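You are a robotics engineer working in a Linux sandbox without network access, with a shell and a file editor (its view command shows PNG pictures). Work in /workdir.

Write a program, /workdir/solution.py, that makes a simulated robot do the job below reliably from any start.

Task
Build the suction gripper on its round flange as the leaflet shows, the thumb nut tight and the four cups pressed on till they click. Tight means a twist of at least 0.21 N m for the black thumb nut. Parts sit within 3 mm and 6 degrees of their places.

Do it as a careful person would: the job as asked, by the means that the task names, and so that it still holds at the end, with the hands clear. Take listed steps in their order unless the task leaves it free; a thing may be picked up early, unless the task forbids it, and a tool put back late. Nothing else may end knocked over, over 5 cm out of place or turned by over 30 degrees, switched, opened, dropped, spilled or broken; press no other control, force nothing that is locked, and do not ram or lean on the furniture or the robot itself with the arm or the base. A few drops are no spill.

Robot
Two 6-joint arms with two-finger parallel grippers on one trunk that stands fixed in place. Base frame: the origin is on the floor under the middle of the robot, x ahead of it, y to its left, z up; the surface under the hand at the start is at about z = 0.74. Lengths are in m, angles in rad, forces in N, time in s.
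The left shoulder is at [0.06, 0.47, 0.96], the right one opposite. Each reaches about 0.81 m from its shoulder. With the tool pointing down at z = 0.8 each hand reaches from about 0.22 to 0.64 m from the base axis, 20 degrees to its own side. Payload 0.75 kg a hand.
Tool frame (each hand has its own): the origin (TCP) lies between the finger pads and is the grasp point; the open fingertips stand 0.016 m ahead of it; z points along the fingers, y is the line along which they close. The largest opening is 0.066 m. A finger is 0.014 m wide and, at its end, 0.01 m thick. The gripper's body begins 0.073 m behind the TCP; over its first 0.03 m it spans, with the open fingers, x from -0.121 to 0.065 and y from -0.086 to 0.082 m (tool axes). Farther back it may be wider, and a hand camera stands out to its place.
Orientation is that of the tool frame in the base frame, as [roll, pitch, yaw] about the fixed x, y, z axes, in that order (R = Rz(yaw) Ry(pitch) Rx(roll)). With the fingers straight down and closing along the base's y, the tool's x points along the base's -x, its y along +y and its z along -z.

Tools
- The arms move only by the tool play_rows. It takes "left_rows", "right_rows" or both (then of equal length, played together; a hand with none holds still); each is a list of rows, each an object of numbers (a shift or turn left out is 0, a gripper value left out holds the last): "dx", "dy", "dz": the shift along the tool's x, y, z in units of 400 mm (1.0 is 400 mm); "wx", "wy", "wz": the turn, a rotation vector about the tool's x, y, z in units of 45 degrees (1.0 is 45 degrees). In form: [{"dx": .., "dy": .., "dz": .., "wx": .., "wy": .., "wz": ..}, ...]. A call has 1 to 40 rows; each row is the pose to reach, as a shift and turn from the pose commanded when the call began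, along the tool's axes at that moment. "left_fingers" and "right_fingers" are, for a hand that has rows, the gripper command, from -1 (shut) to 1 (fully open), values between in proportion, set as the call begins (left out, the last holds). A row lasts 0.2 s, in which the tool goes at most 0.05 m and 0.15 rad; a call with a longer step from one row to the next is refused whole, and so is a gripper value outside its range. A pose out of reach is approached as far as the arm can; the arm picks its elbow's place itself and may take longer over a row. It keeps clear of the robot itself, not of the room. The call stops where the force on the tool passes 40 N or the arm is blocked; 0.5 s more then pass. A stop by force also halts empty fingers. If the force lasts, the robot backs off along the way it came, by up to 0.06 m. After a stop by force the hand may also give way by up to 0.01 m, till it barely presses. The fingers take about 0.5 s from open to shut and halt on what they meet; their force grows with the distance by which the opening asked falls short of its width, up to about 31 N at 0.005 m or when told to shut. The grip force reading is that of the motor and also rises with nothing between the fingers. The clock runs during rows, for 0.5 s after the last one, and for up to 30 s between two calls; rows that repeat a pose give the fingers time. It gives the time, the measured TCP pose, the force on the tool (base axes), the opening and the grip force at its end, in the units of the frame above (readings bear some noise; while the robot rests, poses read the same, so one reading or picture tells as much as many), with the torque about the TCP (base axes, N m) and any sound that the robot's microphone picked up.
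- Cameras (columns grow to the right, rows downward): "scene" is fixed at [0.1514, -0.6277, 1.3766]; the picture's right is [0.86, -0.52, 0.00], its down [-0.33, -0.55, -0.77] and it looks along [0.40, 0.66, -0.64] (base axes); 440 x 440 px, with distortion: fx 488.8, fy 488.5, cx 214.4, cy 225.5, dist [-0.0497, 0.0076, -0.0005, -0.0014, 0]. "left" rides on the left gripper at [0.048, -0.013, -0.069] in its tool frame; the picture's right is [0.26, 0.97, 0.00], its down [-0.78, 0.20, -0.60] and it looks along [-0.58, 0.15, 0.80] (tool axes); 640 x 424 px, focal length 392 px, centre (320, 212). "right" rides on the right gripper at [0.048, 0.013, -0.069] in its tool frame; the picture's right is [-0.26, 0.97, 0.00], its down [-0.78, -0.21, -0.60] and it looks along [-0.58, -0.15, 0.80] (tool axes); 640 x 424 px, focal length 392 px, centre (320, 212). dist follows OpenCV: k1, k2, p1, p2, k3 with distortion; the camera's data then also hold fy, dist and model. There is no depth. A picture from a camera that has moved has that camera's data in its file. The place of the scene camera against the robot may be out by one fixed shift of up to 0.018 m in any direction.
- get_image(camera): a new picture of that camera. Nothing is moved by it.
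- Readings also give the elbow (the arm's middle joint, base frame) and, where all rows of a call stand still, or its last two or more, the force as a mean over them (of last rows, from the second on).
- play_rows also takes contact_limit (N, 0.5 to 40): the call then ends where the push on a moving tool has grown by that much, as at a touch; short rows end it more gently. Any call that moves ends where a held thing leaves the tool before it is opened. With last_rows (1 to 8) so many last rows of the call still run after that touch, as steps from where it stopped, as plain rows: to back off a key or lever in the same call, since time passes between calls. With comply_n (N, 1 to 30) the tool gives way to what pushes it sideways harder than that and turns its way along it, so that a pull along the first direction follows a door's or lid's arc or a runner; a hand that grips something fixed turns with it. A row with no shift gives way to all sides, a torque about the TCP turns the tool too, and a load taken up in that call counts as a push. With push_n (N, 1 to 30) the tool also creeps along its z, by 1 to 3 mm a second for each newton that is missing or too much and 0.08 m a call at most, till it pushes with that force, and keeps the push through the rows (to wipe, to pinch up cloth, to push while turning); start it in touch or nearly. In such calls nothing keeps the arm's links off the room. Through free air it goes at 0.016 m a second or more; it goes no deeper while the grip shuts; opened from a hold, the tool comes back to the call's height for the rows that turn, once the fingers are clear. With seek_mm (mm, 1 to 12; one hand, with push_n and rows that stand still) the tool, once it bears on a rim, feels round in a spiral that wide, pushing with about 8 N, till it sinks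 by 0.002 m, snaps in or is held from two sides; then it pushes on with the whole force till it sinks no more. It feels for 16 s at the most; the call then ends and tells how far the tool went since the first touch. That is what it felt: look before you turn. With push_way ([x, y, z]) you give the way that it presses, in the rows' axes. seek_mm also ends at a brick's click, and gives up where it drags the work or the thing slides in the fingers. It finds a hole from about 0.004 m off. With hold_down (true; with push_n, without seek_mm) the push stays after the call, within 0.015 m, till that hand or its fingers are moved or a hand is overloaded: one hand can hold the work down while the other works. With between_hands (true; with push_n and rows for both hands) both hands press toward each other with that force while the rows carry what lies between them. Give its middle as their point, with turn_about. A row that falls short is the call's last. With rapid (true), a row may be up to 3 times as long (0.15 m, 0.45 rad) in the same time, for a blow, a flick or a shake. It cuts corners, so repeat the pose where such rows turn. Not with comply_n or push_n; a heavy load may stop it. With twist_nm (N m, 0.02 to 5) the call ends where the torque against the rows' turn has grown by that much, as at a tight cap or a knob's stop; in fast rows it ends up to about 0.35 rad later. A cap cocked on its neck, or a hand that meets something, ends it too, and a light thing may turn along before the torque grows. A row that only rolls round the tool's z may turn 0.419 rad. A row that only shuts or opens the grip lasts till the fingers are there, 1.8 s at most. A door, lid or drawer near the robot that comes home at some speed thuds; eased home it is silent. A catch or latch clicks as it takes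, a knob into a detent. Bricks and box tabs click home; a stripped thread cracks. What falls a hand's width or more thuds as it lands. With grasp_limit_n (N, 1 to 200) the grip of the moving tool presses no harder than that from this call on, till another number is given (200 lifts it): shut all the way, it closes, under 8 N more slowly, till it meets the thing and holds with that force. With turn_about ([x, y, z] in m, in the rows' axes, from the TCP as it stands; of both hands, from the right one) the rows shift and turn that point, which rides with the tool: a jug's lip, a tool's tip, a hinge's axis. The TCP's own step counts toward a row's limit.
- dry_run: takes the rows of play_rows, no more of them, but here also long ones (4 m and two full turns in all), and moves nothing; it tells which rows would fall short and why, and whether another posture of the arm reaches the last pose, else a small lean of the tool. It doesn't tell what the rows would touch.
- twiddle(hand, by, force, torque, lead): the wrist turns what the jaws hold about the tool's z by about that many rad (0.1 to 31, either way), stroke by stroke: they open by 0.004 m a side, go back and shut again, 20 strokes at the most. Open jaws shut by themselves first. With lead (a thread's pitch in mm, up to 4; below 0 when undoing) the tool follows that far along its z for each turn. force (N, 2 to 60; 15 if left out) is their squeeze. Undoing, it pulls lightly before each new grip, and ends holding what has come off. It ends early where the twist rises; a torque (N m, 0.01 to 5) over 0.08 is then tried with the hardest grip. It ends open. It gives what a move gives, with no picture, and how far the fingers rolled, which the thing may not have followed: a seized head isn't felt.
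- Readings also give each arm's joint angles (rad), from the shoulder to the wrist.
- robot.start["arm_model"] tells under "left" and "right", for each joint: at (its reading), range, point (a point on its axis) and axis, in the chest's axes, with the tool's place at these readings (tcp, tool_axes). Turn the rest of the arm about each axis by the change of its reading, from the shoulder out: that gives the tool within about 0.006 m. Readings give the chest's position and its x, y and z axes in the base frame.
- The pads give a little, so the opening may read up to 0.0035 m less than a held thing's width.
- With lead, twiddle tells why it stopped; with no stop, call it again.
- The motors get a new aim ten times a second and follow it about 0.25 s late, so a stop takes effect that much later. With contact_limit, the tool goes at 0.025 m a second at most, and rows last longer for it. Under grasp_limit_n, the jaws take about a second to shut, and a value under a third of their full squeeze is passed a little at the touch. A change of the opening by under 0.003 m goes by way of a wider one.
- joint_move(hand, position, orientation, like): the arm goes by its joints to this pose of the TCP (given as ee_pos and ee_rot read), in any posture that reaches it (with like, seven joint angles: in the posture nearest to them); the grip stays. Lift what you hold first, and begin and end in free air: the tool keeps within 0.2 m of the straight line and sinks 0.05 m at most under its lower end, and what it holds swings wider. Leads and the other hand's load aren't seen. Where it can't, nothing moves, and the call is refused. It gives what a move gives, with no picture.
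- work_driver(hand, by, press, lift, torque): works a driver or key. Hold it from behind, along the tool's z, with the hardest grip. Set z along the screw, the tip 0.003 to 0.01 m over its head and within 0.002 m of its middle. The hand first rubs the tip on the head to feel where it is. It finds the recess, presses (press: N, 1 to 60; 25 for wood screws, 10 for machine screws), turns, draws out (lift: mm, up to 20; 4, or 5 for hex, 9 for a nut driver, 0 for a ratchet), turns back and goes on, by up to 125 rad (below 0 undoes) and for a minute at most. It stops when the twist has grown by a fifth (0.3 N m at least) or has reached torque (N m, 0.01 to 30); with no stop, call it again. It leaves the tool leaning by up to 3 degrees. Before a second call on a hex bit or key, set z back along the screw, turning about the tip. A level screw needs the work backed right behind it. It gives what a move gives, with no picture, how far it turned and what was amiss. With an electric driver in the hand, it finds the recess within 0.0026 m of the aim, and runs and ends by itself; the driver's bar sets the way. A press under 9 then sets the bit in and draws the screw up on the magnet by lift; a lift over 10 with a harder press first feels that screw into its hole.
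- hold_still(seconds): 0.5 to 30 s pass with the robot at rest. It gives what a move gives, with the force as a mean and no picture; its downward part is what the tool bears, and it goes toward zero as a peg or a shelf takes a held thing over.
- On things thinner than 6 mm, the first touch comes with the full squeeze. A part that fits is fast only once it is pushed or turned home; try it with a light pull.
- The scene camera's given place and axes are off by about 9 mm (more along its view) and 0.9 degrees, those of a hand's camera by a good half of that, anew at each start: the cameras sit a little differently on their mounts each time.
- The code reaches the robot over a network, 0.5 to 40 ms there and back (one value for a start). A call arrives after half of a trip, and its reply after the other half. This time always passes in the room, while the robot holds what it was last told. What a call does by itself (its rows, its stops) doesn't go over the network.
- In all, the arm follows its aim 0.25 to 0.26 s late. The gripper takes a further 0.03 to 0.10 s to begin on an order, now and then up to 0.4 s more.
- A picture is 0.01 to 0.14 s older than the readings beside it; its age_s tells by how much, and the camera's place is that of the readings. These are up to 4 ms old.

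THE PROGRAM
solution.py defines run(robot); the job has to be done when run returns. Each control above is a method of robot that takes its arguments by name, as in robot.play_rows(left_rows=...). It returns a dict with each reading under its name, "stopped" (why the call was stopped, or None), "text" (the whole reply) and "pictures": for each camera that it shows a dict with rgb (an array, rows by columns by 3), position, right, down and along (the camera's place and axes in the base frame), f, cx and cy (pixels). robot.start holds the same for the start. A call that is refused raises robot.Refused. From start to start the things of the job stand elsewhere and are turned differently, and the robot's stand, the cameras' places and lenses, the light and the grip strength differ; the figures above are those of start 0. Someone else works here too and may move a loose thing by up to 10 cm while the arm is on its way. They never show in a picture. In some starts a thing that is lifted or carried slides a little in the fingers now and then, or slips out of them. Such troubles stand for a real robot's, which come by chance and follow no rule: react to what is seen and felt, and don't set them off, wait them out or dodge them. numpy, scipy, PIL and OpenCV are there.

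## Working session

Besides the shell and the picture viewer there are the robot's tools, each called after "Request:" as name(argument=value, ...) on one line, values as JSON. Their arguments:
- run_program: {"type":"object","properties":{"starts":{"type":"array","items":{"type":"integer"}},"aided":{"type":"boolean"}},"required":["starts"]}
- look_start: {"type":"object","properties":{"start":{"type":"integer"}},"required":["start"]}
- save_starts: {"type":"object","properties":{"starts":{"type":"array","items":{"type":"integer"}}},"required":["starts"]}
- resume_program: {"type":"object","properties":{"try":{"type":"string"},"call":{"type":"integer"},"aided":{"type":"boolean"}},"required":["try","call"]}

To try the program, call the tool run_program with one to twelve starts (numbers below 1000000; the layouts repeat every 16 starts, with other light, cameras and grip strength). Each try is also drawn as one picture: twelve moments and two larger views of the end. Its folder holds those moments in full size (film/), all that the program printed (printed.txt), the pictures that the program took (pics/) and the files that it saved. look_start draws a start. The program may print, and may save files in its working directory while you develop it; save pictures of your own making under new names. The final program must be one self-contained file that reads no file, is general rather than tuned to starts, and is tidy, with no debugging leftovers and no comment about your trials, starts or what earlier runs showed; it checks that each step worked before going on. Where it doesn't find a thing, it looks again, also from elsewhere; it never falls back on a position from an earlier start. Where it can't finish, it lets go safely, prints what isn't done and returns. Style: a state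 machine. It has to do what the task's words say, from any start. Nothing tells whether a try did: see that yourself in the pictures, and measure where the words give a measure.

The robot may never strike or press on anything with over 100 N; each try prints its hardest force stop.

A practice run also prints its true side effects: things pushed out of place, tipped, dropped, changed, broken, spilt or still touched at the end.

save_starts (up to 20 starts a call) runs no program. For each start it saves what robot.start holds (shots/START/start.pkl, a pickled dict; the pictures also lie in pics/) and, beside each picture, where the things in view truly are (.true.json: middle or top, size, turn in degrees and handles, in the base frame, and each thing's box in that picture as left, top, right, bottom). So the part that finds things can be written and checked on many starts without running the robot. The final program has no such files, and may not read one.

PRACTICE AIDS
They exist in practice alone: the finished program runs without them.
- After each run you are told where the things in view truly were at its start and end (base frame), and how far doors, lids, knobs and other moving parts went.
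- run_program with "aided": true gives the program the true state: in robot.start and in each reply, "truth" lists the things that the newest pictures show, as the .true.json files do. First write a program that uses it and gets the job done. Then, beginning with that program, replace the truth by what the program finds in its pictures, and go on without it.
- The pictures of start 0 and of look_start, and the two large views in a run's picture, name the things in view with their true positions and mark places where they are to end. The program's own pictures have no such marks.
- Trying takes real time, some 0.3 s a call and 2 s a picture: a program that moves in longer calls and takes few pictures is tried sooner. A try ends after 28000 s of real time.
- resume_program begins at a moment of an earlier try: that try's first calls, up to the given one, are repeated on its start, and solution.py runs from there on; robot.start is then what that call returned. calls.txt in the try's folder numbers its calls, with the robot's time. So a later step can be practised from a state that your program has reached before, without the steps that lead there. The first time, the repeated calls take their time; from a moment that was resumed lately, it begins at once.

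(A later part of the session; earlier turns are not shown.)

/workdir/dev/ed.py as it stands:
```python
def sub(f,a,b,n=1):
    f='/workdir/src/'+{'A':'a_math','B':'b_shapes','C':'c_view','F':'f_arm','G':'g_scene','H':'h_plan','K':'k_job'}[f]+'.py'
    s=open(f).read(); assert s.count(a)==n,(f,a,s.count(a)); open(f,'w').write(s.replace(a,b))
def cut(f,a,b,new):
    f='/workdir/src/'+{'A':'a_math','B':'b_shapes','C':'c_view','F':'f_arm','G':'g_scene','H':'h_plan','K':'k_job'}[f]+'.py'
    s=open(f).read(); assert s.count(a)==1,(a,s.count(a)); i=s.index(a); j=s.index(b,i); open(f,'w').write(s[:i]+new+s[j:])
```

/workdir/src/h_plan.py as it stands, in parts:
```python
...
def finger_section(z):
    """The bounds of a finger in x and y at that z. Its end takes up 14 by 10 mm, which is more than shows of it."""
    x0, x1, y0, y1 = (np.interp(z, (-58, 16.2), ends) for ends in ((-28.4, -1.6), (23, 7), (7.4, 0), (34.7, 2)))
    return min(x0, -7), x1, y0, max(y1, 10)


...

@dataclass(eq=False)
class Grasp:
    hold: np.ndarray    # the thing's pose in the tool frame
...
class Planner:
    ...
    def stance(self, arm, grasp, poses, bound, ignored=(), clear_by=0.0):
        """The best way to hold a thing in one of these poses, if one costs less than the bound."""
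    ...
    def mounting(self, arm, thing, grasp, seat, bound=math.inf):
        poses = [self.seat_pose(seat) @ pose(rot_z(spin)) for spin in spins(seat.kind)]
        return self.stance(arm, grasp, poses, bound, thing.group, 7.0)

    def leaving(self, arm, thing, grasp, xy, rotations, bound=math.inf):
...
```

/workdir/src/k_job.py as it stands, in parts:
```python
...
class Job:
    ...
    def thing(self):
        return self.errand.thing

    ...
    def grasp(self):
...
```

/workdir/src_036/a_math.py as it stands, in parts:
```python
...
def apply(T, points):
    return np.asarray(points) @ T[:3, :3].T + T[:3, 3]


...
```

```bash
cd /workdir/dev; export OMP_NUM_THREADS=1 OPENBLAS_NUM_THREADS=1; cat > _e.py <<'E'
from ed import *
sub('H','''        return self.stance(arm, grasp, poses, bound, thing.group, 7.0)
''','''        if seat.kind == "pin":      # the stud doesn't fit between fingers that hold a pin
            stud = apply(self.scene.all("flange")[0].pose, UP * STUD_TOP)
            poses = [T for T in poses if not between_fingers(apply(grasp.hold @ inv(T), stud))]
        return self.stance(arm, grasp, poses, bound, thing.group, 7.0)
''')
sub('H','''@dataclass(eq=False)
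class Grasp:''','''def between_fingers(point):
    """Whether that point of the tool frame is in the gap between the shut fingers, or close by it."""
    x0, x1, _, y1 = finger_section(point[2])
    return x0 - 6 < point[0] < x1 + 6 and abs(point[1]) < y1


@dataclass(eq=False)
class Grasp:''')
E
python3 _e.py; grep -B22 -A16 "== put_back 245" ../runs/041_start1046/log.txt | cut -c1-130;  grep -B8 "== put_back 157" ../runs/041_start1046/log.txt | cut -c1-130; grep -c "== aim" ../runs/0[34]*/log.txt | awk -F: '{s+=$2} END{print "aims",s}'; grep -A1 "== aim" ../runs/0[34]*/log.txt | grep put_back | cut -c1-70
```

```text
== lift 227 t 421
    refit 0.39 0.39
  in hand [-0.037  0.032  1.326 -0.002  0.006 -0.003] w 6.9
     [snap 40]
== aim 230 t 424
== align 230 t 424
  flight stopped None F [-1.9  2.   0.1] M [0.   0.03 0.07] w 6.9 g 33
  flight stopped stopped in row 39 (left hand): the arm was blocked; the commanded pose is now the measured one F [-0.5 -0.2  0.5]
  flight stopped None F [-7.2 -3.8 -1.9] M [ 0.93 -0.42 -0.68] w 6.9 g 33
== align 236 t 450
  flight stopped stopped in row 7 (left hand): the arm was blocked; the commanded pose is now the measured one F [-0.3 -1.2  0.5] 
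  flight stopped stopped in row 9 (left hand): the arm was blocked; the commanded pose is now the measured one F [-0.2 -2.  -0.5] 
  flight stopped stopped in row 9 (left hand): the arm was blocked; the commanded pose is now the measured one F [-1.1 -2.6 -0.8] 
== align 239 t 457
  flight stopped stopped in row 8 (left hand): the arm was blocked; the commanded pose is now the measured one F [-0.1 -0.8 -1.1] 
  flight stopped None F [-4.  -1.2 -1.7] M [ 1.17 -0.64 -0.96] w 6.9 g 33
  flight stopped stopped in row 3 (left hand): the arm was blocked; the commanded pose is now the measured one F [ 0.2 -1.3  0.3] 
== align 242 t 462
  flight stopped stopped in row 5 (left hand): the arm was blocked; the commanded pose is now the measured one F [ 0.7 -1.9  0.2] 
  flight stopped stopped in row 5 (left hand): the arm was blocked; the commanded pose is now the measured one F [-0.1 -1.7 -0.3] 
  flight stopped stopped in row 5 (left hand): the arm was blocked; the commanded pose is now the measured one F [-1.  -1.3  0.1] 
== align 245 t 467
== put_back 245 t 467
== set_down 245 t 467
  flight stopped None F [ 0.2  0.9 -2.7] M [-0.1  -0.01 -0.02] w 6.9 g 33
  flight stopped None F [-0.2  1.4 -2.7] M [-0.1  -0.04 -0.09] w 6.9 g 34
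  flight stopped None F [ 0.9  0.6 -2.4] M [-0.05 -0.08 -0.04] w 6.9 g 33
== set_down 248 t 472
  flight stopped None F [ 3.2 -0.6 -0.8] M [-0.06 -0.06 -0.08] w 6.9 g 33
  flight stopped None F [ 3.6 -1.7 -0.4] M [-0.08 -0.09 -0.08] w 6.9 g 34
  flight stopped None F [ 3.3 -2.  -0.9] M [-0.02 -0.07 -0.06] w 6.9 g 33
    refit 0.55 0.41
  in hand [-0.101  0.027  1.397 -0.     0.002 -0.   ] w 6.9
     [snap 41]
== leave 253 t 477
  set down False [0. 0. 0.] sup 0.00
     [snap 42]
== find 258 t 482
  flight stopped None F [ 5.6 -2.5 -0.3] M [ 0.07  0.07 -0.03] w 65.9 g 0
    r=getattr(s.r,k)(**kw); s.n+=1; s.last=r; s.t=r.get('t',s.t)
    return self._answer()
           ~~~~~~~~~~~~^^
Refused: row 4 steps farther than a row can; nothing moved

== put_back 157 t 270
aims 1009
../runs/030_start1011/log.txt-== put_back 351 t 524
```

```bash
cd /workdir; awk '/^# 22[89] /,/^# 262 /' runs/041_start1046/replies.txt | cut -c1-420 | head -64; grep -B12 "== put_back 157" runs/041_start1046/log.txt | cut -c1-130; grep -n -A40 "== find 258" runs/041_start1046/log.txt | grep -v "^[0-9]*-  File\|\^\^" | cut -c1-140 | head -40
```

```text
# 228 play_rows {'left_rows': 3}
   t: 422.5 | left_ft_force: [3.1, -2.7, -2.7] | left_gripper_width: 0.0069 | right_ft_force: [1.0, -0.8, 0.0] | right_gripper_width: 0.0657
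# 229 play_rows {'left_rows': 5}
   t: 424.1 | left_ft_force: [0.9, -1.0, -2.6] | left_gripper_width: 0.0069 | right_ft_force: [-0.1, 0.3, -0.4] | right_gripper_width: 0.0657
# 230 get_image {'camera': 'left'}
# 231 play_rows {'left_rows': 40}
   t: 433.1 | left_ft_force: [-1.9, 1.7, 0.8] | left_gripper_width: 0.0069 | right_ft_force: [0.1, 0.6, 0.9] | right_gripper_width: 0.0657
# 232 play_rows {'left_rows': 9}
   t: 435.4 | left_ft_force: [-0.5, 0.0, 0.6] | left_gripper_width: 0.0069 | right_ft_force: [0.1, -0.1, -0.6] | right_gripper_width: 0.0657
# 233 play_rows {'left_rows': 9}
   t: 438.0 | left_ft_force: [-1.4, 0.7, 0.4] | left_gripper_width: 0.0069 | right_ft_force: [-0.4, -0.3, -0.4] | right_gripper_width: 0.0657
# 234 play_rows {'left_rows': 24}
   t: 439.5 | left_ft_force: [-1.9, 2.0, 0.1] | left_gripper_width: 0.0069 | left hand out of reach, approached as far as the arm can: row 5 (row 5: joint 6 at its end (1 is at the shoulder); short by 0.003 m and 0.122 rad) | right_ft_force: [-0.3, 0.2, 0.3] | right_gripper_width: 0.0657
# 235 play_rows {'left_rows': 40}
   t: 447.8 | left_ft_force: [-0.5, -0.2, 0.5] | left_gripper_width: 0.0069 | right_ft_force: [-0.4, 0.7, -0.8] | right_gripper_width: 0.0657 | stops so far: 1 | stopped in row 39 (left hand): the arm was blocked; the commanded pose is now the measured one
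# 236 play_rows {'left_rows': 29}
   t: 450.2 | left_ft_force: [-7.2, -3.8, -1.9] | left_gripper_width: 0.0069 | left hand out of reach, approached as far as the arm can: row 9 (row 9: joint 4 at its end (1 is at the shoulder); short by 0.003 m and 0.07 rad) | right_ft_force: [0.2, 0.7, 0.0] | right_gripper_width: 0.0657 | stops so far: 1
# 237 play_rows {'left_rows': 30}
   t: 452.1 | left_ft_force: [-0.3, -1.2, 0.5] | left_gripper_width: 0.0069 | right_ft_force: [-0.6, -0.3, -1.1] | right_gripper_width: 0.0657 | stops so far: 2 | stopped in row 7 (left hand): the arm was blocked; the commanded pose is now the measured one
# 238 play_rows {'left_rows': 30}
   t: 454.4 | left_ft_force: [-0.2, -2.0, -0.5] | left_gripper_width: 0.0069 | right_ft_force: [-0.5, -0.4, 0.5] | right_gripper_width: 0.0657 | stops so far: 3 | stopped in row 9 (left hand): the arm was blocked; the commanded pose is now the measured one
# 239 play_rows {'left_rows': 29}
   t: 456.7 | left_ft_force: [-1.1, -2.6, -0.8] | left_gripper_width: 0.0069 | right_ft_force: [-0.6, 0.2, -0.5] | right_gripper_width: 0.0657 | stops so far: 4 | stopped in row 9 (left hand): the arm was blocked; the commanded pose is now the measured one
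# 240 play_rows {'left_rows': 28}
   t: 458.8 | left_ft_force: [-0.1, -0.8, -1.1] | left_gripper_width: 0.0069 | left hand out of reach, approached as far as the arm can: row 8 (row 8: joint 4, 6 at its end (1 is at the shoulder); short by 0.001 m and 0.122 rad) | right_ft_force: [0.1, -0.6, -0.6] | right_gripper_width: 0.0657 | stops so far: 5 | stopped in row 8 (left hand): the arm was blocked; the commanded pose is now the measured one
# 241 play_rows {'left_rows': 28}
   t: 460.3 | left_ft_force: [-4.0, -1.2, -1.7] | left_gripper_width: 0.0069 | left hand out of reach, approached as far as the arm can: row 5 (row 5: joint 4, 6 at its end (1 is at the shoulder); short by 0.002 m and 0.14 rad) | right_ft_force: [-0.6, 0.9, -1.1] | right_gripper_width: 0.0657 | stops so far: 5
# 242 play_rows {'left_rows': 31}
   t: 461.5 | left_ft_force: [0.2, -1.3, 0.3] | left_gripper_width: 0.0069 | left hand out of reach, approached as far as the arm can: row 3 (row 3: joint 4, 6 at its end (1 is at the shoulder); short by 0.002 m and 0.105 rad) | right_ft_force: [-0.5, -0.6, 0.5] | right_gripper_width: 0.0657 | stops so far: 6 | stopped in row 3 (left hand): the arm was blocked; the commanded pose is now the measured one
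# 243 play_rows {'left_rows': 27}
   t: 463.2 | left_ft_force: [0.7, -1.9, 0.2] | left_gripper_width: 0.0069 | left hand out of reach, approached as far as the arm can: row 4 (row 4: joint 4, 6 at its end (1 is at the shoulder); short by 0.002 m and 0.07 rad) | right_ft_force: [-0.8, 0.9, 0.2] | right_gripper_width: 0.0657 | stops so far: 7 | stopped in row 5 (left hand): the arm was blocked; the commanded pose is now the measured one
# 244 play_rows {'left_rows': 30}
   t: 465.0 | left_ft_force: [-0.1, -1.7, -0.3] | left_gripper_width: 0.0069 | left hand out of reach, approached as far as the arm can: row 4 (row 4: joint 4, 6 at its end (1 is at the shoulder); short by 0.002 m and 0.07 rad) | right_ft_force: [0.7, -1.5, -0.4] | right_gripper_width: 0.0657 | stops so far: 8 | stopped in row 5 (left hand): the arm was blocked; the commanded pose is now the measured one
# 245 play_rows {'left_rows': 30}
   t: 466.7 | left_ft_force: [-1.0, -1.3, 0.1] | left_gripper_width: 0.0069 | left hand out of reach, approached as far as the arm can: row 4 (row 4: joint 4, 6 at its end (1 is at the shoulder); short by 0.002 m and 0.07 rad) | right_ft_force: [0.4, 0.8, -0.5] | right_gripper_width: 0.0657 | stops so far: 9 | stopped in row 5 (left hand): the arm was blocked; the commanded pose is now the measured one
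# 246 play_rows {'left_rows': 40}
   t: 469.2 | left_ft_force: [0.2, 0.9, -2.7] | left_gripper_width: 0.0069 | left hand out of reach, approached as far as the arm can: row 8 (row 8: joint 6 at its end (1 is at the shoulder); short by 0.013 m and 0.052 rad) | right_ft_force: [0.4, -0.3, 0.6] | right_gripper_width: 0.0657 | stops so far: 9
# 247 play_rows {'left_rows': 36}
   t: 470.6 | left_ft_force: [-0.2, 1.4, -2.7] | left_gripper_width: 0.0069 | left hand out of reach, approached as far as the arm can: row 4 (row 4: joint 6 at its end (1 is at the shoulder); short by 0.01 m and 0.035 rad) | right_ft_force: [0.1, 0.0, -0.3] | right_gripper_width: 0.0657 | stops so far: 9
# 248 play_rows {'left_rows': 35}
   t: 472.0 | left_ft_force: [0.9, 0.6, -2.4] | left_gripper_width: 0.0069 | left hand out of reach, approached as far as the arm can: row 4 (row 4: joint 6 at its end (1 is at the shoulder); short by 0.012 m and 0.07 rad) | right_ft_force: [-0.7, -0.1, -0.1] | right_gripper_width: 0.0657 | stops so far: 9
# 249 play_rows {'left_rows': 36}
   t: 473.4 | left_ft_force: [3.2, -0.6, -0.8] | left_gripper_width: 0.0069 | left hand out of reach, approached as far as the arm can: row 4 (row 4: joint 6 at its end (1 is at the shoulder); short by 0.014 m and 0.035 rad) | right_ft_force: [0.2, 0.6, -0.6] | right_gripper_width: 0.0657 | stops so far: 9
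# 250 play_rows {'left_rows': 36}
   t: 474.7 | left_ft_force: [3.6, -1.7, -0.4] | left_gripper_width: 0.0069 | left hand out of reach, approached as far as the arm can: row 4 (row 4: joint 6 at its end (1 is at the shoulder); short by 0.006 m and 0.035 rad) | right_ft_force: [0.3, 0.1, -1.8] | right_gripper_width: 0.0657 | stops so far: 9
# 251 play_rows {'left_rows': 36}
   t: 476.2 | left_ft_force: [3.3, -2.0, -0.9] | left_gripper_width: 0.0069 | left hand out of reach, approached as far as the arm can: row 4 (row 4: joint 6 at its end (1 is at the shoulder); short by 0.006 m and 0.052 rad) | right_ft_force: [-1.4, 1.0, 0.1] | right_gripper_width: 0.0657 | stops so far: 9
# 252 get_image {'camera': 'left'}
# 253 play_rows {'left_rows': 33}
   t: 477.4 | left_ft_force: [2.8, -1.2, 0.2] | left_gripper_width: 0.0069 | left hand out of reach, approached as far as the arm can: row 2 (row 2: joint 6 at its end (1 is at the shoulder); short by 0.009 m and 0.017 rad) | right_ft_force: [-1.0, 0.9, 0.2] | right_gripper_width: 0.0657 | stops so far: 9
# 254 play_rows {'left_rows': 2}
   t: 478.3 | left_ft_force: [4.4, -1.4, 0.9] | left_gripper_width: 0.0069 | right_ft_force: [1.1, -0.4, 0.0] | right_gripper_width: 0.0657 | stops so far: 9
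# 255 play_rows {'left_rows': 5, 'left_fingers': -0.2787878787878788}
   t: 479.9 | left_ft_force: [2.3, -0.3, -1.5] | left_gripper_width: 0.0236 | right_ft_force: [0.7, -0.2, 0.9] | right_gripper_width: 0.0657 | heard: thud, thud, thud | stops so far: 9
# 256 play_rows {'left_rows': 2}
   t: 480.8 | left_ft_force: [3.1, -1.4, -0.1] | left_gripper_width: 0.0236 | right_ft_force: [0.6, 0.0, 1.0] | right_gripper_width: 0.0657 | stops so far: 9
# 257 play_rows {'left_rows': 4}
   t: 482.1 | left_ft_force: [2.1, -1.6, 0.6] | left_gripper_width: 0.0236 | right_ft_force: [-0.4, -0.4, -0.3] | right_gripper_width: 0.0657 | stops so far: 9
# 258 get_image {'camera': 'left'}
# 259 play_rows {'left_rows': 28, 'left_fingers': 1.0}
   t: 488.5 | left_ft_force: [-5.4, 2.5, -1.2] | left_gripper_width: 0.0659 | right_ft_force: [-0.1, 0.2, 0.2] | right_gripper_width: 0.0657 | stops so far: 9
# 260 get_image {'camera': 'left'}
# 261 play_rows {'left_rows': 18, 'left_fingers': 1.0}
   t: 491.7 | left_ft_force: [5.6, -2.5, -0.3] | left_gripper_width: 0.0659 | left hand out of reach, approached as far as the arm can: row 13 (row 13: joint 4 at its end (1 is at the shoulder); short by 0.005 m and 0.07 rad) | right_ft_force: [0.7, 0.4, -0.9] | right_gripper_width: 0.0657 | stops so far: 9
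  File "/workdir/src/f_arm.py", line 113, in play
    self.reply = self.listen(self.robot.play_rows(**{self.side + "_rows": rows}, **options))
                             ~~~~~~~~~~~~~~~~~~~~^^^^^^^^^^^^^^^^^^^^^^^^^^^^^^^^^^^^^^^^^^
  File "/workdir/dev/core.py", line 61, in call
    r=getattr(s.r,k)(**kw); s.n+=1; s.last=r; s.t=r.get('t',s.t)
    return self._answer()
           ~~~~~~~~~~~~^^
Refused: row 4 steps farther than a row can; nothing moved

== put_back 157 t 270
330:== find 258 t 482
331-  flight stopped None F [ 5.6 -2.5 -0.3] M [ 0.07  0.07 -0.03] w 65.9 g 0
332-  flight stopped None F [ 5.1 -3.   0. ] M [0.09 0.06 0.  ] w 65.9 g 0
333-  flight stopped None F [ 3.3 -2.1 -0.7] M [ 0.   -0.07 -0.04] w 65.9 g 0
334-  flight stopped None F [ 1.4 -0.6 -1.3] M [-0.03 -0.03  0.  ] w 65.9 g 0
335-  flight stopped None F [ 1.1 -0.4 -1.9] M [ 0.02 -0.02  0.01] w 65.9 g 0
336-  flight stopped None F [ 0.2 -0.6 -1. ] M [0.06 0.02 0.01] w 65.9 g 0
337-    on flange pin [466. 202. 754.] 0.24 lean 90
338-    on flange pin [497. 253. 754.] 0.24 lean 90
339-    on flange pin [466. 264. 786.] 0.24 lean 90
340-    on flange pin [451. 271. 763.] 0.24 lean 5
341-     [snap 43]
342-     [snap 44]
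343-     [snap 45]
344-== find 268 t 497
345-  flight stopped None F [-4.6  2.6 -1.2] M [ 0.   -0.12 -0.02] w 65.9 g 0
346-  flight stopped None F [-4.4  2.5 -1.2] M [ 0.   -0.08 -0.03] w 65.9 g 0
347-  flight stopped None F [-6.7  4.7 -1.1] M [-0.06 -0.1   0.02] w 65.9 g 0
348-  flight stopped None F [-2.2  1.  -1.9] M [-0.08 -0.09  0.  ] w 65.9 g 0
349-  flight stopped None F [-0.8  1.  -2.8] M [-0.08 -0.13 -0.02] w 65.9 g 0
350-  flight stopped None F [ 2.4 -1.1 -0.2] M [ 0.01 -0.01 -0.01] w 65.9 g 0
351-  flight stopped None F [-0.9  0.1 -2. ] M [ 0.01 -0.15  0.  ] w 65.9 g 0
352-    on flange pin [490. 237. 786.] 0.27 lean 90
353-    on flange pin [490. 237. 786.] 0.27 lean 90
354-    on flange pin [471. 205. 754.] 0.25 lean 90
355-    on flange pin [477. 256. 769.] 0.23 lean 90
356-     [snap 46]
357-     [snap 47]
358-     [snap 48]
359-     [snap 49]
360-== find 281 t 546
361-  flight stopped None F [ 7.1 -4.9  1.4] M [0.13 0.09 0.02] w 65.9 g 0
362-  flight stopped None F [ 7.  -4.   1.4] M [0.06 0.08 0.02] w 65.9 g 0
363-  flight stopped None F [ 6.7 -4.9  1.7] M [0.07 0.12 0.02] w 65.9 g 0
364-  flight stopped None F [ 3.8 -3.1  0.8] M [0.11 0.04 0.04] w 65.9 g 0
365-  flight stopped None F [ 4.2 -2.4 -0.2] M [0.08 0.07 0.02] w 65.9 g 0
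366-  flight stopped None F [ 2.3 -2.4  0.2] M [0.08 0.11 0.04] w 65.9 g 0
367-  flight stopped None F [-2.8  1.4 -0.6] M [-0.04 -0.12 -0.03] w 65.9 g 0
368-  flight stopped None F [-4.1  2.1 -0.3] M [-0.07 -0.15 -0.07] w 65.9 g 0
369-  flight stopped None F [-4.6  2.4 -1. ] M [-0.05 -0.11 -0.03] w 65.9 g 0
```

```bash
cd /workdir; sed -n 75,151p src/a_math.py; for f in runs/0[2-4]*/log.txt; do n=$(grep -c "flight stopped" $f); s=$(grep -c "  slipped" $f); r=$(grep -c "^Refused" $f); [ $n -gt $s -o $r -gt 0 ] && echo "$f stops $n slips $s refused $r"; done
```

```text
    return pose(rot(twist[3:]) @ T[:3, :3], T[:3, 3] + twist[:3])


def gap(A, B):
    """The twist that nudges A to B."""
    return np.r_[B[:3, 3] - A[:3, 3], rotvec(B[:3, :3] @ A[:3, :3].T)]


def carry(a, b):
    """The matrix that turns a small twist about the point a into the same one about b."""
    A = np.eye(6)
    A[:3, 3:] = -np.cross(np.eye(3), b - a)
    return A


def unit(v):
    return v / (norm(v, axis=-1, keepdims=True) + 1e-12)


def wrap(a, period=2 * math.pi):
    return (a + period / 2) % period - period / 2


def heading(v):
    return math.atan2(v[1], v[0])


def lean_of(T):
    """The angle between the z of T and the vertical."""
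    return math.acos(np.clip(T[2, 2], -1, 1))


def turn_onto(a, b):
    """The least rotation that takes the unit vector a to b."""
    axis = np.cross(a, b)
    if norm(axis) < 1e-9:
        return np.eye(3) if a @ b > 0 else rot(unit(np.cross(a, [0.6, 0.8, 0.0])) * math.pi)
    return rot(unit(axis) * math.atan2(norm(axis), a @ b))


# ---------------------------------------------------------------- kinematics

SHOULDER = {"left": np.array([60.0, 470.0, 960.0]), "right": np.array([60.0, -470.0, 960.0])}
UPPER_ARM = np.array([59.6, 0.0, 300.0])
FOREARM = 300.0
WRIST_TO_TCP = 199.8
JOINT_LOW = np.array([-3.04, -1.8, 0.05, -3.04, -1.82, -3.04])
JOINT_HIGH = np.array([3.04, 1.21, 3.09, 3.04, 2.18, 3.04])


def forward(side, q):
    """The TCP pose for the six joint angles."""
    R = rot_z(q[0]) @ rot_y(q[1])
    p = SHOULDER[side] + R @ UPPER_ARM
    R = R @ rot_y(q[2])
    p = p + R[:, 2] * FOREARM
    R = R @ rot_z(q[3]) @ rot_y(q[4]) @ rot_z(q[5])
    return pose(R, p + R[:, 2] * WRIST_TO_TCP)


def inverse(side, T):
    """Joint angles with the elbow up and the wrist bent down; a far pose gives a straight arm."""
    w = T[:3, 3] - WRIST_TO_TCP * T[:3, 2] - SHOULDER[side]
    upper, crank = norm(UPPER_ARM), math.atan2(UPPER_ARM[0], UPPER_ARM[2])
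    bend = math.acos(np.clip((w @ w - upper ** 2 - FOREARM ** 2) / (2 * upper * FOREARM), -1, 1))
    waist = heading(w)
    shoulder = (math.atan2(math.hypot(w[0], w[1]), w[2]) - crank
                - math.atan2(FOREARM * math.sin(bend), upper + FOREARM * math.cos(bend)))
    M = (rot_z(waist) @ rot_y(shoulder + bend + crank)).T @ T[:3, :3]
    return np.array([waist, shoulder, bend + crank, math.atan2(M[1, 2], M[0, 2]),
                     math.acos(np.clip(M[2, 2], -1, 1)), math.atan2(M[2, 1], -M[2, 0])])


def read_pose(reply, side):
    roll, pitch, yaw = reply[side + "_ee_rot"]
    return pose(rot_z(yaw) @ rot_y(pitch) @ rot_x(roll), np.array(reply[side + "_ee_pos"]) * 1000)

runs/021_start32/log.txt stops 9 slips 0 refused 0
runs/021_start37/log.txt stops 2 slips 0 refused 0
runs/021_start41/log.txt stops 3 slips 0 refused 0
runs/021_start49/log.txt stops 5 slips 2 refused 0
runs/029_start125/log.txt stops 1 slips 1 refused 728
runs/032_start1022/log.txt stops 10 slips 2 refused 0
runs/041_start1046/log.txt stops 109 slips 1 refused 1
```

```bash
cd /workdir; ls; wc -l src/*; cat src/f_arm.py
```

```text
built_028.py
dev
final.py
pics
runs
shots
show.py
solution.py
src
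src_021
src_023
src_024
src_025
src_027
src_030
src_031
src_033
src_034
src_035
src_036
start0
   151 src/a_math.py
   217 src/b_shapes.py
   276 src/c_view.py
   263 src/f_arm.py
   517 src/g_scene.py
   551 src/h_plan.py
   678 src/k_job.py
  2653 total

# ---------------------------------------------------------------- arms

# Spread of an arm's errors: base shift, base tilt, joint zeros, camera shift, camera turn.
ERROR_SPREAD = np.r_[6, 5, 2, np.radians([0.35, 0.35, 1.2, 0.15, 0.15, 3.5, 2.5, 1.5]),
                     7, 5, 7, np.radians([0.6, 0.6, 0.7])]
# How far each joint's aim has to lead it when it turns back, stands and turns on; and the misses not worth a move.
LEADS = np.array([[-3.3, -46, -12, -3, -4.5, -3.3], [0, -23, -4, 0, 0, 0], [3.3, -4, 3, 3, 4, 3.3]]) / 1000
NEAR_ENOUGH = np.array([1.2, 1.5, 1.5, 1, 1, 3]) / 1000
STIFFNESS = np.array([160, 230, 260, 50, 70, 20]) * 1000.0     # N mm a rad
WIDEST = 66.0
MOST_TWIST = 0.42   # N m
CUT_SHORT = ("now the measured", "out of reach")    # words of a reply whose rows were not played as they were given
TOUCHING, PRESSING = 4.0, 8.0       # upward forces: one that is hardly the joints' friction, and one that surely isn't


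class Arm:
    """One arm, moved in true coordinates by way of its calibration."""

    def __init__(self, robot, side):
        self.robot, self.side = robot, side
        self.reply = robot.start
        self.errors = np.zeros(len(ERROR_SPREAD))
        self.expected = self.errors.copy()              # what is known of them before any part is seen
        self.certainty = np.diag(ERROR_SPREAD ** -2)
        self.white = np.full(3, 130.0)
        self.aim = self.joints      # the joint angles last commanded, as far as they are known
        self.load = 0.0             # the weight in the hand, if it is worth mentioning
        self.clicked = False        # whether a click was heard while this arm was at work
        picture = robot.start["pictures"][side]
        u, _, v = np.linalg.svd(np.c_[picture["right"], picture["down"], picture["along"]])
        self.given_mount = inv(read_pose(robot.start, side)) @ pose(u @ v, np.array(picture["position"]) * 1000)

    # calibration

    def base(self, errors):
        R, shoulder = rot(np.r_[errors[3:5], 0]), SHOULDER[self.side]
        return pose(R, shoulder + errors[:3] - R @ shoulder)

    def tool_at(self, joints, errors=None):
        errors = self.errors if errors is None else errors
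        return self.base(errors) @ forward(self.side, joints + errors[5:11])

    def mount(self, errors=None):
        return nudged(self.given_mount, (self.errors if errors is None else errors)[11:])

    def sensitivity(self, joints):
        """How the camera's pose changes with each of the errors."""
        camera, steps = self.tool_at(joints) @ self.mount(), ERROR_SPREAD * 1e-3
        return np.array([gap(camera, self.tool_at(joints, e) @ self.mount(e))
                         for e in self.errors + np.diag(steps)]).T / steps

    def joints_for(self, T):
        return inverse(self.side, inv(self.base(self.errors)) @ T) - self.errors[5:11]

    def slopes(self, point):
        """For each joint, the twist that it gives the tool about that point of it."""
        q, at = self.joints, pose(None, point)
        return np.array([gap(self.tool_at(q) @ at, self.tool_at(q + step) @ at) for step in 1e-4 * np.eye(6)]).T * 1e4

    def slack(self, T):
        """How far the pose keeps the joints from their limits and the arm from being straight."""
        q = self.joints_for(T)
        return min((q - JOINT_LOW).min(), (JOINT_HIGH - q).min(), q[2] - 0.3, q[4] - 0.15)

    def facing(self, p, lean=0.0, roll=0.0):
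        """The pose at p that leans away from the shoulder; at roll 0 the camera is on the shoulder's side."""
        return pose(rot_z(heading(np.asarray(p) - SHOULDER[self.side])) @ rot_y(-lean) @ rot_z(roll) @ DOWN, p)

    # readings

    @property
    def joints(self):
        return inverse(self.side, read_pose(self.reply, self.side))

    @property
    def tool(self):
        return self.tool_at(self.joints)

    @property
    def opening(self):
        return self.reply[self.side + "_gripper_width"] * 1000

    @property
    def force(self):
        return np.array(self.reply[self.side + "_ft_force"])

    @property
    def torque(self):
        return np.array(self.reply[self.side + "_wrist_torque"])

    def listen(self, reply):
        self.clicked |= any(sound in reply["text"].partition("heard:")[2] for sound in ("snap", "click"))
        return reply

    # motion

    def play(self, path, opening=None, **options):
        """Plays joint aims as rows. Returns False if a touch or a limit ended them early."""
        options = dict(options)
        if opening is not None:
            options[self.side + "_fingers"] = float(np.clip(2 * opening / WIDEST - 1, -1, 1))
        path = self.fill(path)
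        while len(path):
            start, rows = inv(forward(self.side, self.aim)), []
            for q in path[:40]:
                step = start @ forward(self.side, q)
                turn = rotvec(step[:3, :3])
                if rows and norm(turn) > 2.7:
                    break
                rows.append(dict(zip(("dx", "dy", "dz", "wx", "wy", "wz"),
                                     np.r_[step[:3, 3] / 400, turn / deg(45)].tolist())))
            self.reply = self.listen(self.robot.play_rows(**{self.side + "_rows": rows}, **options))
            if self.reply["stopped"] or any(words in self.reply["text"] for words in CUT_SHORT):
                self.aim = self.joints
                return False
            self.aim, path = np.array(path[len(rows) - 1]), path[len(rows):]
        return True

    def fill(self, path):
        """The path with further aims put in wherever a step is too long for one row."""
        filled = [self.aim]
        for q in path:
            last = filled[-1]
            step = gap(forward(self.side, last), forward(self.side, q))
            count = math.ceil(max(norm(step[:3]) / 46, norm(step[3:]) / 0.14, np.abs(q - last).max() / 0.3, 1))
            filled += [last + (q - last) * (k + 1) / count for k in range(count)]
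        return filled[1:]

    def straight(self, start, end, pace=40.0):
        """Joint aims that take the TCP along a straight line, at most pace mm a row."""
        A, B = self.tool_at(start), self.tool_at(end)
        swing = rotvec(turn_onto(A[:3, 2], B[:3, 2]))
        turn = norm(swing) + abs(end[5] - start[5]) + abs(end[0] - start[0]) + abs(end[3] - start[3])
        rise = (start[1] - end[1]) / 0.03 if self.load else 0
        count = math.ceil(max(norm(B[:3, 3] - A[:3, 3]) / pace, turn / 0.13, rise, 1))
        path = []
        for u in np.arange(1, count + 1) / count:
            q = self.joints_for(pose(rot(swing * u) @ A[:3, :3], A[:3, 3] + (B[:3, 3] - A[:3, 3]) * u))
            path.append(np.r_[q[:5], start[5] + (end[5] - start[5]) * u])
        return path

    def follow(self, path, push=None, **options):
        """Takes the joints along the path, leading each by as much as its friction holds it back.

        With a push (N) the shoulder bears down all the way, and the joints are braced for that much more force.
        """
        at, aims = self.joints, []
        brace = self.slopes(TIP)[2] * (self.load - (push or 0)) / STIFFNESS
        for q in path:
            way = (np.sign(q - at) * (np.abs(q - at) > NEAR_ENOUGH)).astype(int)
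            at = np.where(way, q, at)
            if push is not None:
                way[1] = 1
            leads = LEADS[way + 1, range(6)]
            leads[1] *= norm(forward(self.side, at)[:2, 3] - SHOULDER[self.side][:2]) / 500
            aims.append(np.clip(at + leads + brace, JOINT_LOW, JOINT_HIGH))
        if not self.play(aims + aims[-1:], **options):
            return False
        if self.force[2] + self.load < (PRESSING if push is None else TOUCHING):
            miss = self.joints - at     # it tells that the commanded pose is not quite where it was thought to be
            self.aim = self.aim + 0.6 * np.clip(miss, -0.03, 0.03) * ((way != 0) | (np.abs(miss) > 0.003))
        return True

    def move(self, *poses, pace=40.0, **options):
        path = [self.joints]
        for T in poses:
            path += self.straight(path[-1], self.joints_for(T), min(pace, 25) if self.load else pace)
        return self.heave(path[1:]) if self.load else self.follow(path[1:], **options)

    def heave(self, path):
        """Follows the path step by step and waits for the shoulder, which can only just raise a load."""
        for q in path:
            for _ in range(4):
                if not self.follow([q]):
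                    return False
                log('      heave', ((self.joints - q) * 1000).round(), 'z %.0f' % self.tool[2, 3], 'lev %.0f' % leverage(self, self.tool))  # dev
                if self.joints[1] < q[1] + 0.018:
                    break
            else:
                return False
        return True

    def steer(self, T, point, push=None, swings=np.zeros((1, 6))):
        """Takes a point of the tool down to where it is in the pose T, and then through the swings about there.

        Only the shoulder and the wrist move: they alone can make small steps without turning back far.
        """
        weights, level = np.array([1, 1, 1, 30, 30, 30]), [0, 1, 3, 4, 5]
        J = self.slopes(point) * weights[:, None]
        miss = gap(self.tool @ pose(None, point), T @ pose(None, point)) * weights
        down = max((np.linalg.pinv(J[:, [1, 3, 4, 5]]) @ miss)[0], 0)
        wrists = (miss - J[:, 1] * down + swings * weights)[:, level] @ np.linalg.pinv(J[level, 3:]).T
        return self.follow([self.joints + np.r_[0, down, 0, wrist] for wrist in wrists], push)

    def jump(self, T):
        """Goes to a pose in free air by the joints; after that the commanded pose is known exactly."""
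        self.aim = self.joints_for(T)
        T = forward(self.side, self.aim)
        angles = [math.atan2(T[2, 1], T[2, 2]), -math.asin(T[2, 0]), math.atan2(T[1, 0], T[0, 0])]
        self.reply = self.robot.joint_move(hand=self.side, position=(T[:3, 3] / 1000).tolist(), orientation=angles,
                                           like=self.reply[self.side + "_joint angles"])

    def roll(self, angle, pace, push):
        """Rolls the hand clockwise while it pushes down. Returns the twist that was reached."""
        turns = np.linspace(0, angle, 1 + math.ceil(angle / pace))
        free = self.follow([self.joints + np.r_[np.zeros(5), turn] for turn in turns], push, twist_nm=MOST_TWIST)
        log('   roll', free, 'q5 %.2f' % self.joints[5], 'z %.1f' % self.tool[2, 3], state(self), tail(self))  # dev
        return self.torque[2] if free else MOST_TWIST

    def grip(self, opening, rows=4):
        """Eases off whatever the tool presses on and sets the fingers."""
        self.follow([self.joints])
        self.follow([self.joints] * rows, opening=opening)

    def look(self):
        return self.view(self.listen(self.robot.get_image(camera=self.side))["pictures"][self.side])

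    def view(self, picture):
        view = View(picture, self.side, self.joints, self.opening)
        self.place(view)
        view.balance(self.white)
        self.white = view.white
        return view

    def place(self, view):
        view.tool = self.tool_at(view.joints)
        view.camera = view.tool @ self.mount()
        view.cover_fingers()
        view.camera = nudged(view.camera, view.slip)

    def find_white(self, views):
        """Takes the commonest colour in the views for that of the mat."""
        pixels = np.vstack([view.sample() for view in views])
        pixels = pixels[pixels[:, 1] > 0.5 * np.median(pixels[:, 1])]
        hues = hue(pixels)
        commonest = max(hues[::50], key=lambda trial: (norm(hues - trial, axis=1) < 0.06).sum())
        self.white = np.median(pixels[norm(hues - commonest, axis=1) < 0.1], 0) / MAT
        for view in views:
            view.balance(self.white)

    def find_mount(self, views):
        """Places the camera on the hand by the fully open fingers, which alone stay sharp in the mean picture."""
        mean = np.mean([view.rgb for view in views], 0).astype(np.uint8)
        view = View(dict(self.robot.start["pictures"][self.side], rgb=mean), self.side, self.joints, WIDEST)
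        view.camera, tool = self.given_mount, np.eye(4)
        self.errors, self.certainty = np.zeros(len(ERROR_SPREAD)), np.diag(ERROR_SPREAD ** -2)
        fingers = both_fingers(FINGER_EDGES, WIDEST)
        edges = np.vstack(fingers)
        uv, normals = view.trace(edges, tool)
        shifts = np.repeat([view.best_shift(finger, tool, 60)[1] for finger in fingers], len(FINGER_EDGES), 0)
        match = Match(edges[:, :3], uv + shifts, normals, len(edges))
        prior = np.diag(ERROR_SPREAD[11:] ** -2)
        for reach in (60, 60, 12, 8, 5, 3, 2, 2):
            if reach < 60:
                match = view.match(edges, tool, reach)
            H, b = view.equations(match, tool, reach / 4)
            A = -carry(view.eye, np.zeros(3))
            self.errors[11:] -= np.linalg.solve(A.T @ H @ A + prior, A.T @ b + prior @ self.errors[11:])
            view.camera = self.mount()
        self.expected = self.errors.copy()
        self.certainty[11:, 11:] += A.T @ H @ A
```

```bash
cd /workdir; cat src/a_math.py; cat dev/ed.py; cat dev/wrap.py; cat dev/wrap_pin.py
```

```text
"""Builds the suction gripper: pins, gasket, frame, washer, thumb nut, four cups.

Lengths are in mm and angles in rad; poses are 4x4 matrices in the base frame.
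The hand cameras find the parts by fitting their edges. The same fits calibrate
the arms, whose readings are off by several degrees. A state machine (Job) then
mounts one part after the other and checks each by sight and by feel.
"""
import math
from collections import Counter
from contextlib import contextmanager
from dataclasses import dataclass, field, replace
from itertools import product

import cv2
import numpy as np
from scipy.spatial.transform import Rotation

# ---------------------------------------------------------------- poses

UP = np.array([0.0, 0.0, 1.0])
DOWN = np.diag([-1.0, 1.0, -1.0])   # fingers straight down, camera towards -x
deg = math.radians
norm = np.linalg.norm


def rot_x(a):
    c, s = math.cos(a), math.sin(a)
    return np.array([[1, 0, 0], [0, c, -s], [0, s, c]])


def rot_y(a):
    c, s = math.cos(a), math.sin(a)
    return np.array([[c, 0, s], [0, 1, 0], [-s, 0, c]])


def rot_z(a):
    c, s = math.cos(a), math.sin(a)
    return np.array([[c, -s, 0], [s, c, 0], [0, 0, 1]])


def rot(vector):
    return cv2.Rodrigues(np.asarray(vector, float))[0]


def rotvec(R):
    v = np.array([R[2, 1] - R[1, 2], R[0, 2] - R[2, 0], R[1, 0] - R[0, 1]]) / 2
    angle = math.atan2(norm(v), (np.trace(R) - 1) / 2)
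    if angle > 3:
        return cv2.Rodrigues(np.ascontiguousarray(R))[0].ravel()
    return v / np.sinc(angle / math.pi)


def pose(R=None, p=(0, 0, 0)):
    T = np.eye(4)
    if R is not None:
        T[:3, :3] = R
    T[:3, 3] = p
    return T


def inv(T):
    return pose(T[:3, :3].T, -T[:3, :3].T @ T[:3, 3])


def apply(T, points):
    return np.asarray(points) @ T[:3, :3].T + T[:3, 3]


def shifted(T, by):
    return pose(T[:3, :3], T[:3, 3] + by)


def nudged(T, twist):
    """T shifted by twist[:3] and turned by twist[3:] about its origin, in the outer axes."""
    return pose(rot(twist[3:]) @ T[:3, :3], T[:3, 3] + twist[:3])


def gap(A, B):
    """The twist that nudges A to B."""
    return np.r_[B[:3, 3] - A[:3, 3], rotvec(B[:3, :3] @ A[:3, :3].T)]


def carry(a, b):
    """The matrix that turns a small twist about the point a into the same one about b."""
    A = np.eye(6)
    A[:3, 3:] = -np.cross(np.eye(3), b - a)
    return A


def unit(v):
    return v / (norm(v, axis=-1, keepdims=True) + 1e-12)


def wrap(a, period=2 * math.pi):
    return (a + period / 2) % period - period / 2


def heading(v):
    return math.atan2(v[1], v[0])


def lean_of(T):
    """The angle between the z of T and the vertical."""
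    return math.acos(np.clip(T[2, 2], -1, 1))


def turn_onto(a, b):
    """The least rotation that takes the unit vector a to b."""
    axis = np.cross(a, b)
    if norm(axis) < 1e-9:
        return np.eye(3) if a @ b > 0 else rot(unit(np.cross(a, [0.6, 0.8, 0.0])) * math.pi)
    return rot(unit(axis) * math.atan2(norm(axis), a @ b))


# ---------------------------------------------------------------- kinematics

SHOULDER = {"left": np.array([60.0, 470.0, 960.0]), "right": np.array([60.0, -470.0, 960.0])}
UPPER_ARM = np.array([59.6, 0.0, 300.0])
FOREARM = 300.0
WRIST_TO_TCP = 199.8
JOINT_LOW = np.array([-3.04, -1.8, 0.05, -3.04, -1.82, -3.04])
JOINT_HIGH = np.array([3.04, 1.21, 3.09, 3.04, 2.18, 3.04])


def forward(side, q):
    """The TCP pose for the six joint angles."""
    R = rot_z(q[0]) @ rot_y(q[1])
    p = SHOULDER[side] + R @ UPPER_ARM
    R = R @ rot_y(q[2])
    p = p + R[:, 2] * FOREARM
    R = R @ rot_z(q[3]) @ rot_y(q[4]) @ rot_z(q[5])
    return pose(R, p + R[:, 2] * WRIST_TO_TCP)


def inverse(side, T):
    """Joint angles with the elbow up and the wrist bent down; a far pose gives a straight arm."""
    w = T[:3, 3] - WRIST_TO_TCP * T[:3, 2] - SHOULDER[side]
    upper, crank = norm(UPPER_ARM), math.atan2(UPPER_ARM[0], UPPER_ARM[2])
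    bend = math.acos(np.clip((w @ w - upper ** 2 - FOREARM ** 2) / (2 * upper * FOREARM), -1, 1))
    waist = heading(w)
    shoulder = (math.atan2(math.hypot(w[0], w[1]), w[2]) - crank
                - math.atan2(FOREARM * math.sin(bend), upper + FOREARM * math.cos(bend)))
    M = (rot_z(waist) @ rot_y(shoulder + bend + crank)).T @ T[:3, :3]
    return np.array([waist, shoulder, bend + crank, math.atan2(M[1, 2], M[0, 2]),
                     math.acos(np.clip(M[2, 2], -1, 1)), math.atan2(M[2, 1], -M[2, 0])])


def read_pose(reply, side):
    roll, pitch, yaw = reply[side + "_ee_rot"]
    return pose(rot_z(yaw) @ rot_y(pitch) @ rot_x(roll), np.array(reply[side + "_ee_pos"]) * 1000)

def sub(f,a,b,n=1):
    f='/workdir/src/'+{'A':'a_math','B':'b_shapes','C':'c_view','F':'f_arm','G':'g_scene','H':'h_plan','K':'k_job'}[f]+'.py'
    s=open(f).read(); assert s.count(a)==n,(f,a,s.count(a)); open(f,'w').write(s.replace(a,b))
def cut(f,a,b,new):
    f='/workdir/src/'+{'A':'a_math','B':'b_shapes','C':'c_view','F':'f_arm','G':'g_scene','H':'h_plan','K':'k_job'}[f]+'.py'
    s=open(f).read(); assert s.count(a)==1,(a,s.count(a)); i=s.index(a); j=s.index(b,i); open(f,'w').write(s[:i]+new+s[j:])
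import sys,os; sys.path.insert(0,'/workdir/dev')
import core
@core.guarded
def run(robot): core.Job(robot).run()
import sys,os; sys.path.insert(0,'/workdir/dev')
import core, numpy as np
@core.guarded
def run(robot):
    n=core.start_no(); rng=np.random.default_rng(n); J=core.Job(robot); core.MOST_CALLS[:]=600,1100
    if n==1039: core.with_drops(J,['flange'],np.random.default_rng(n))
    else: core.with_drops(J,['pin'],rng)
    choose,hover=core.Job.choose,core.Job.hover
    def stop(self): return self.finish if all(s.fast for s in self.seats[:2]) else choose(self)
    stop.__name__='choose'; core.Job.choose=stop
    def balk(self):
        if self.thing.kind=='pin' and -self.errand.grasp.hold[2,2]<.76: core.log('  FORCED BALK'); self.tries=4; return self.align
        return hover(self)
    balk.__name__='hover'; core.Job.hover=balk
    J.run()
```

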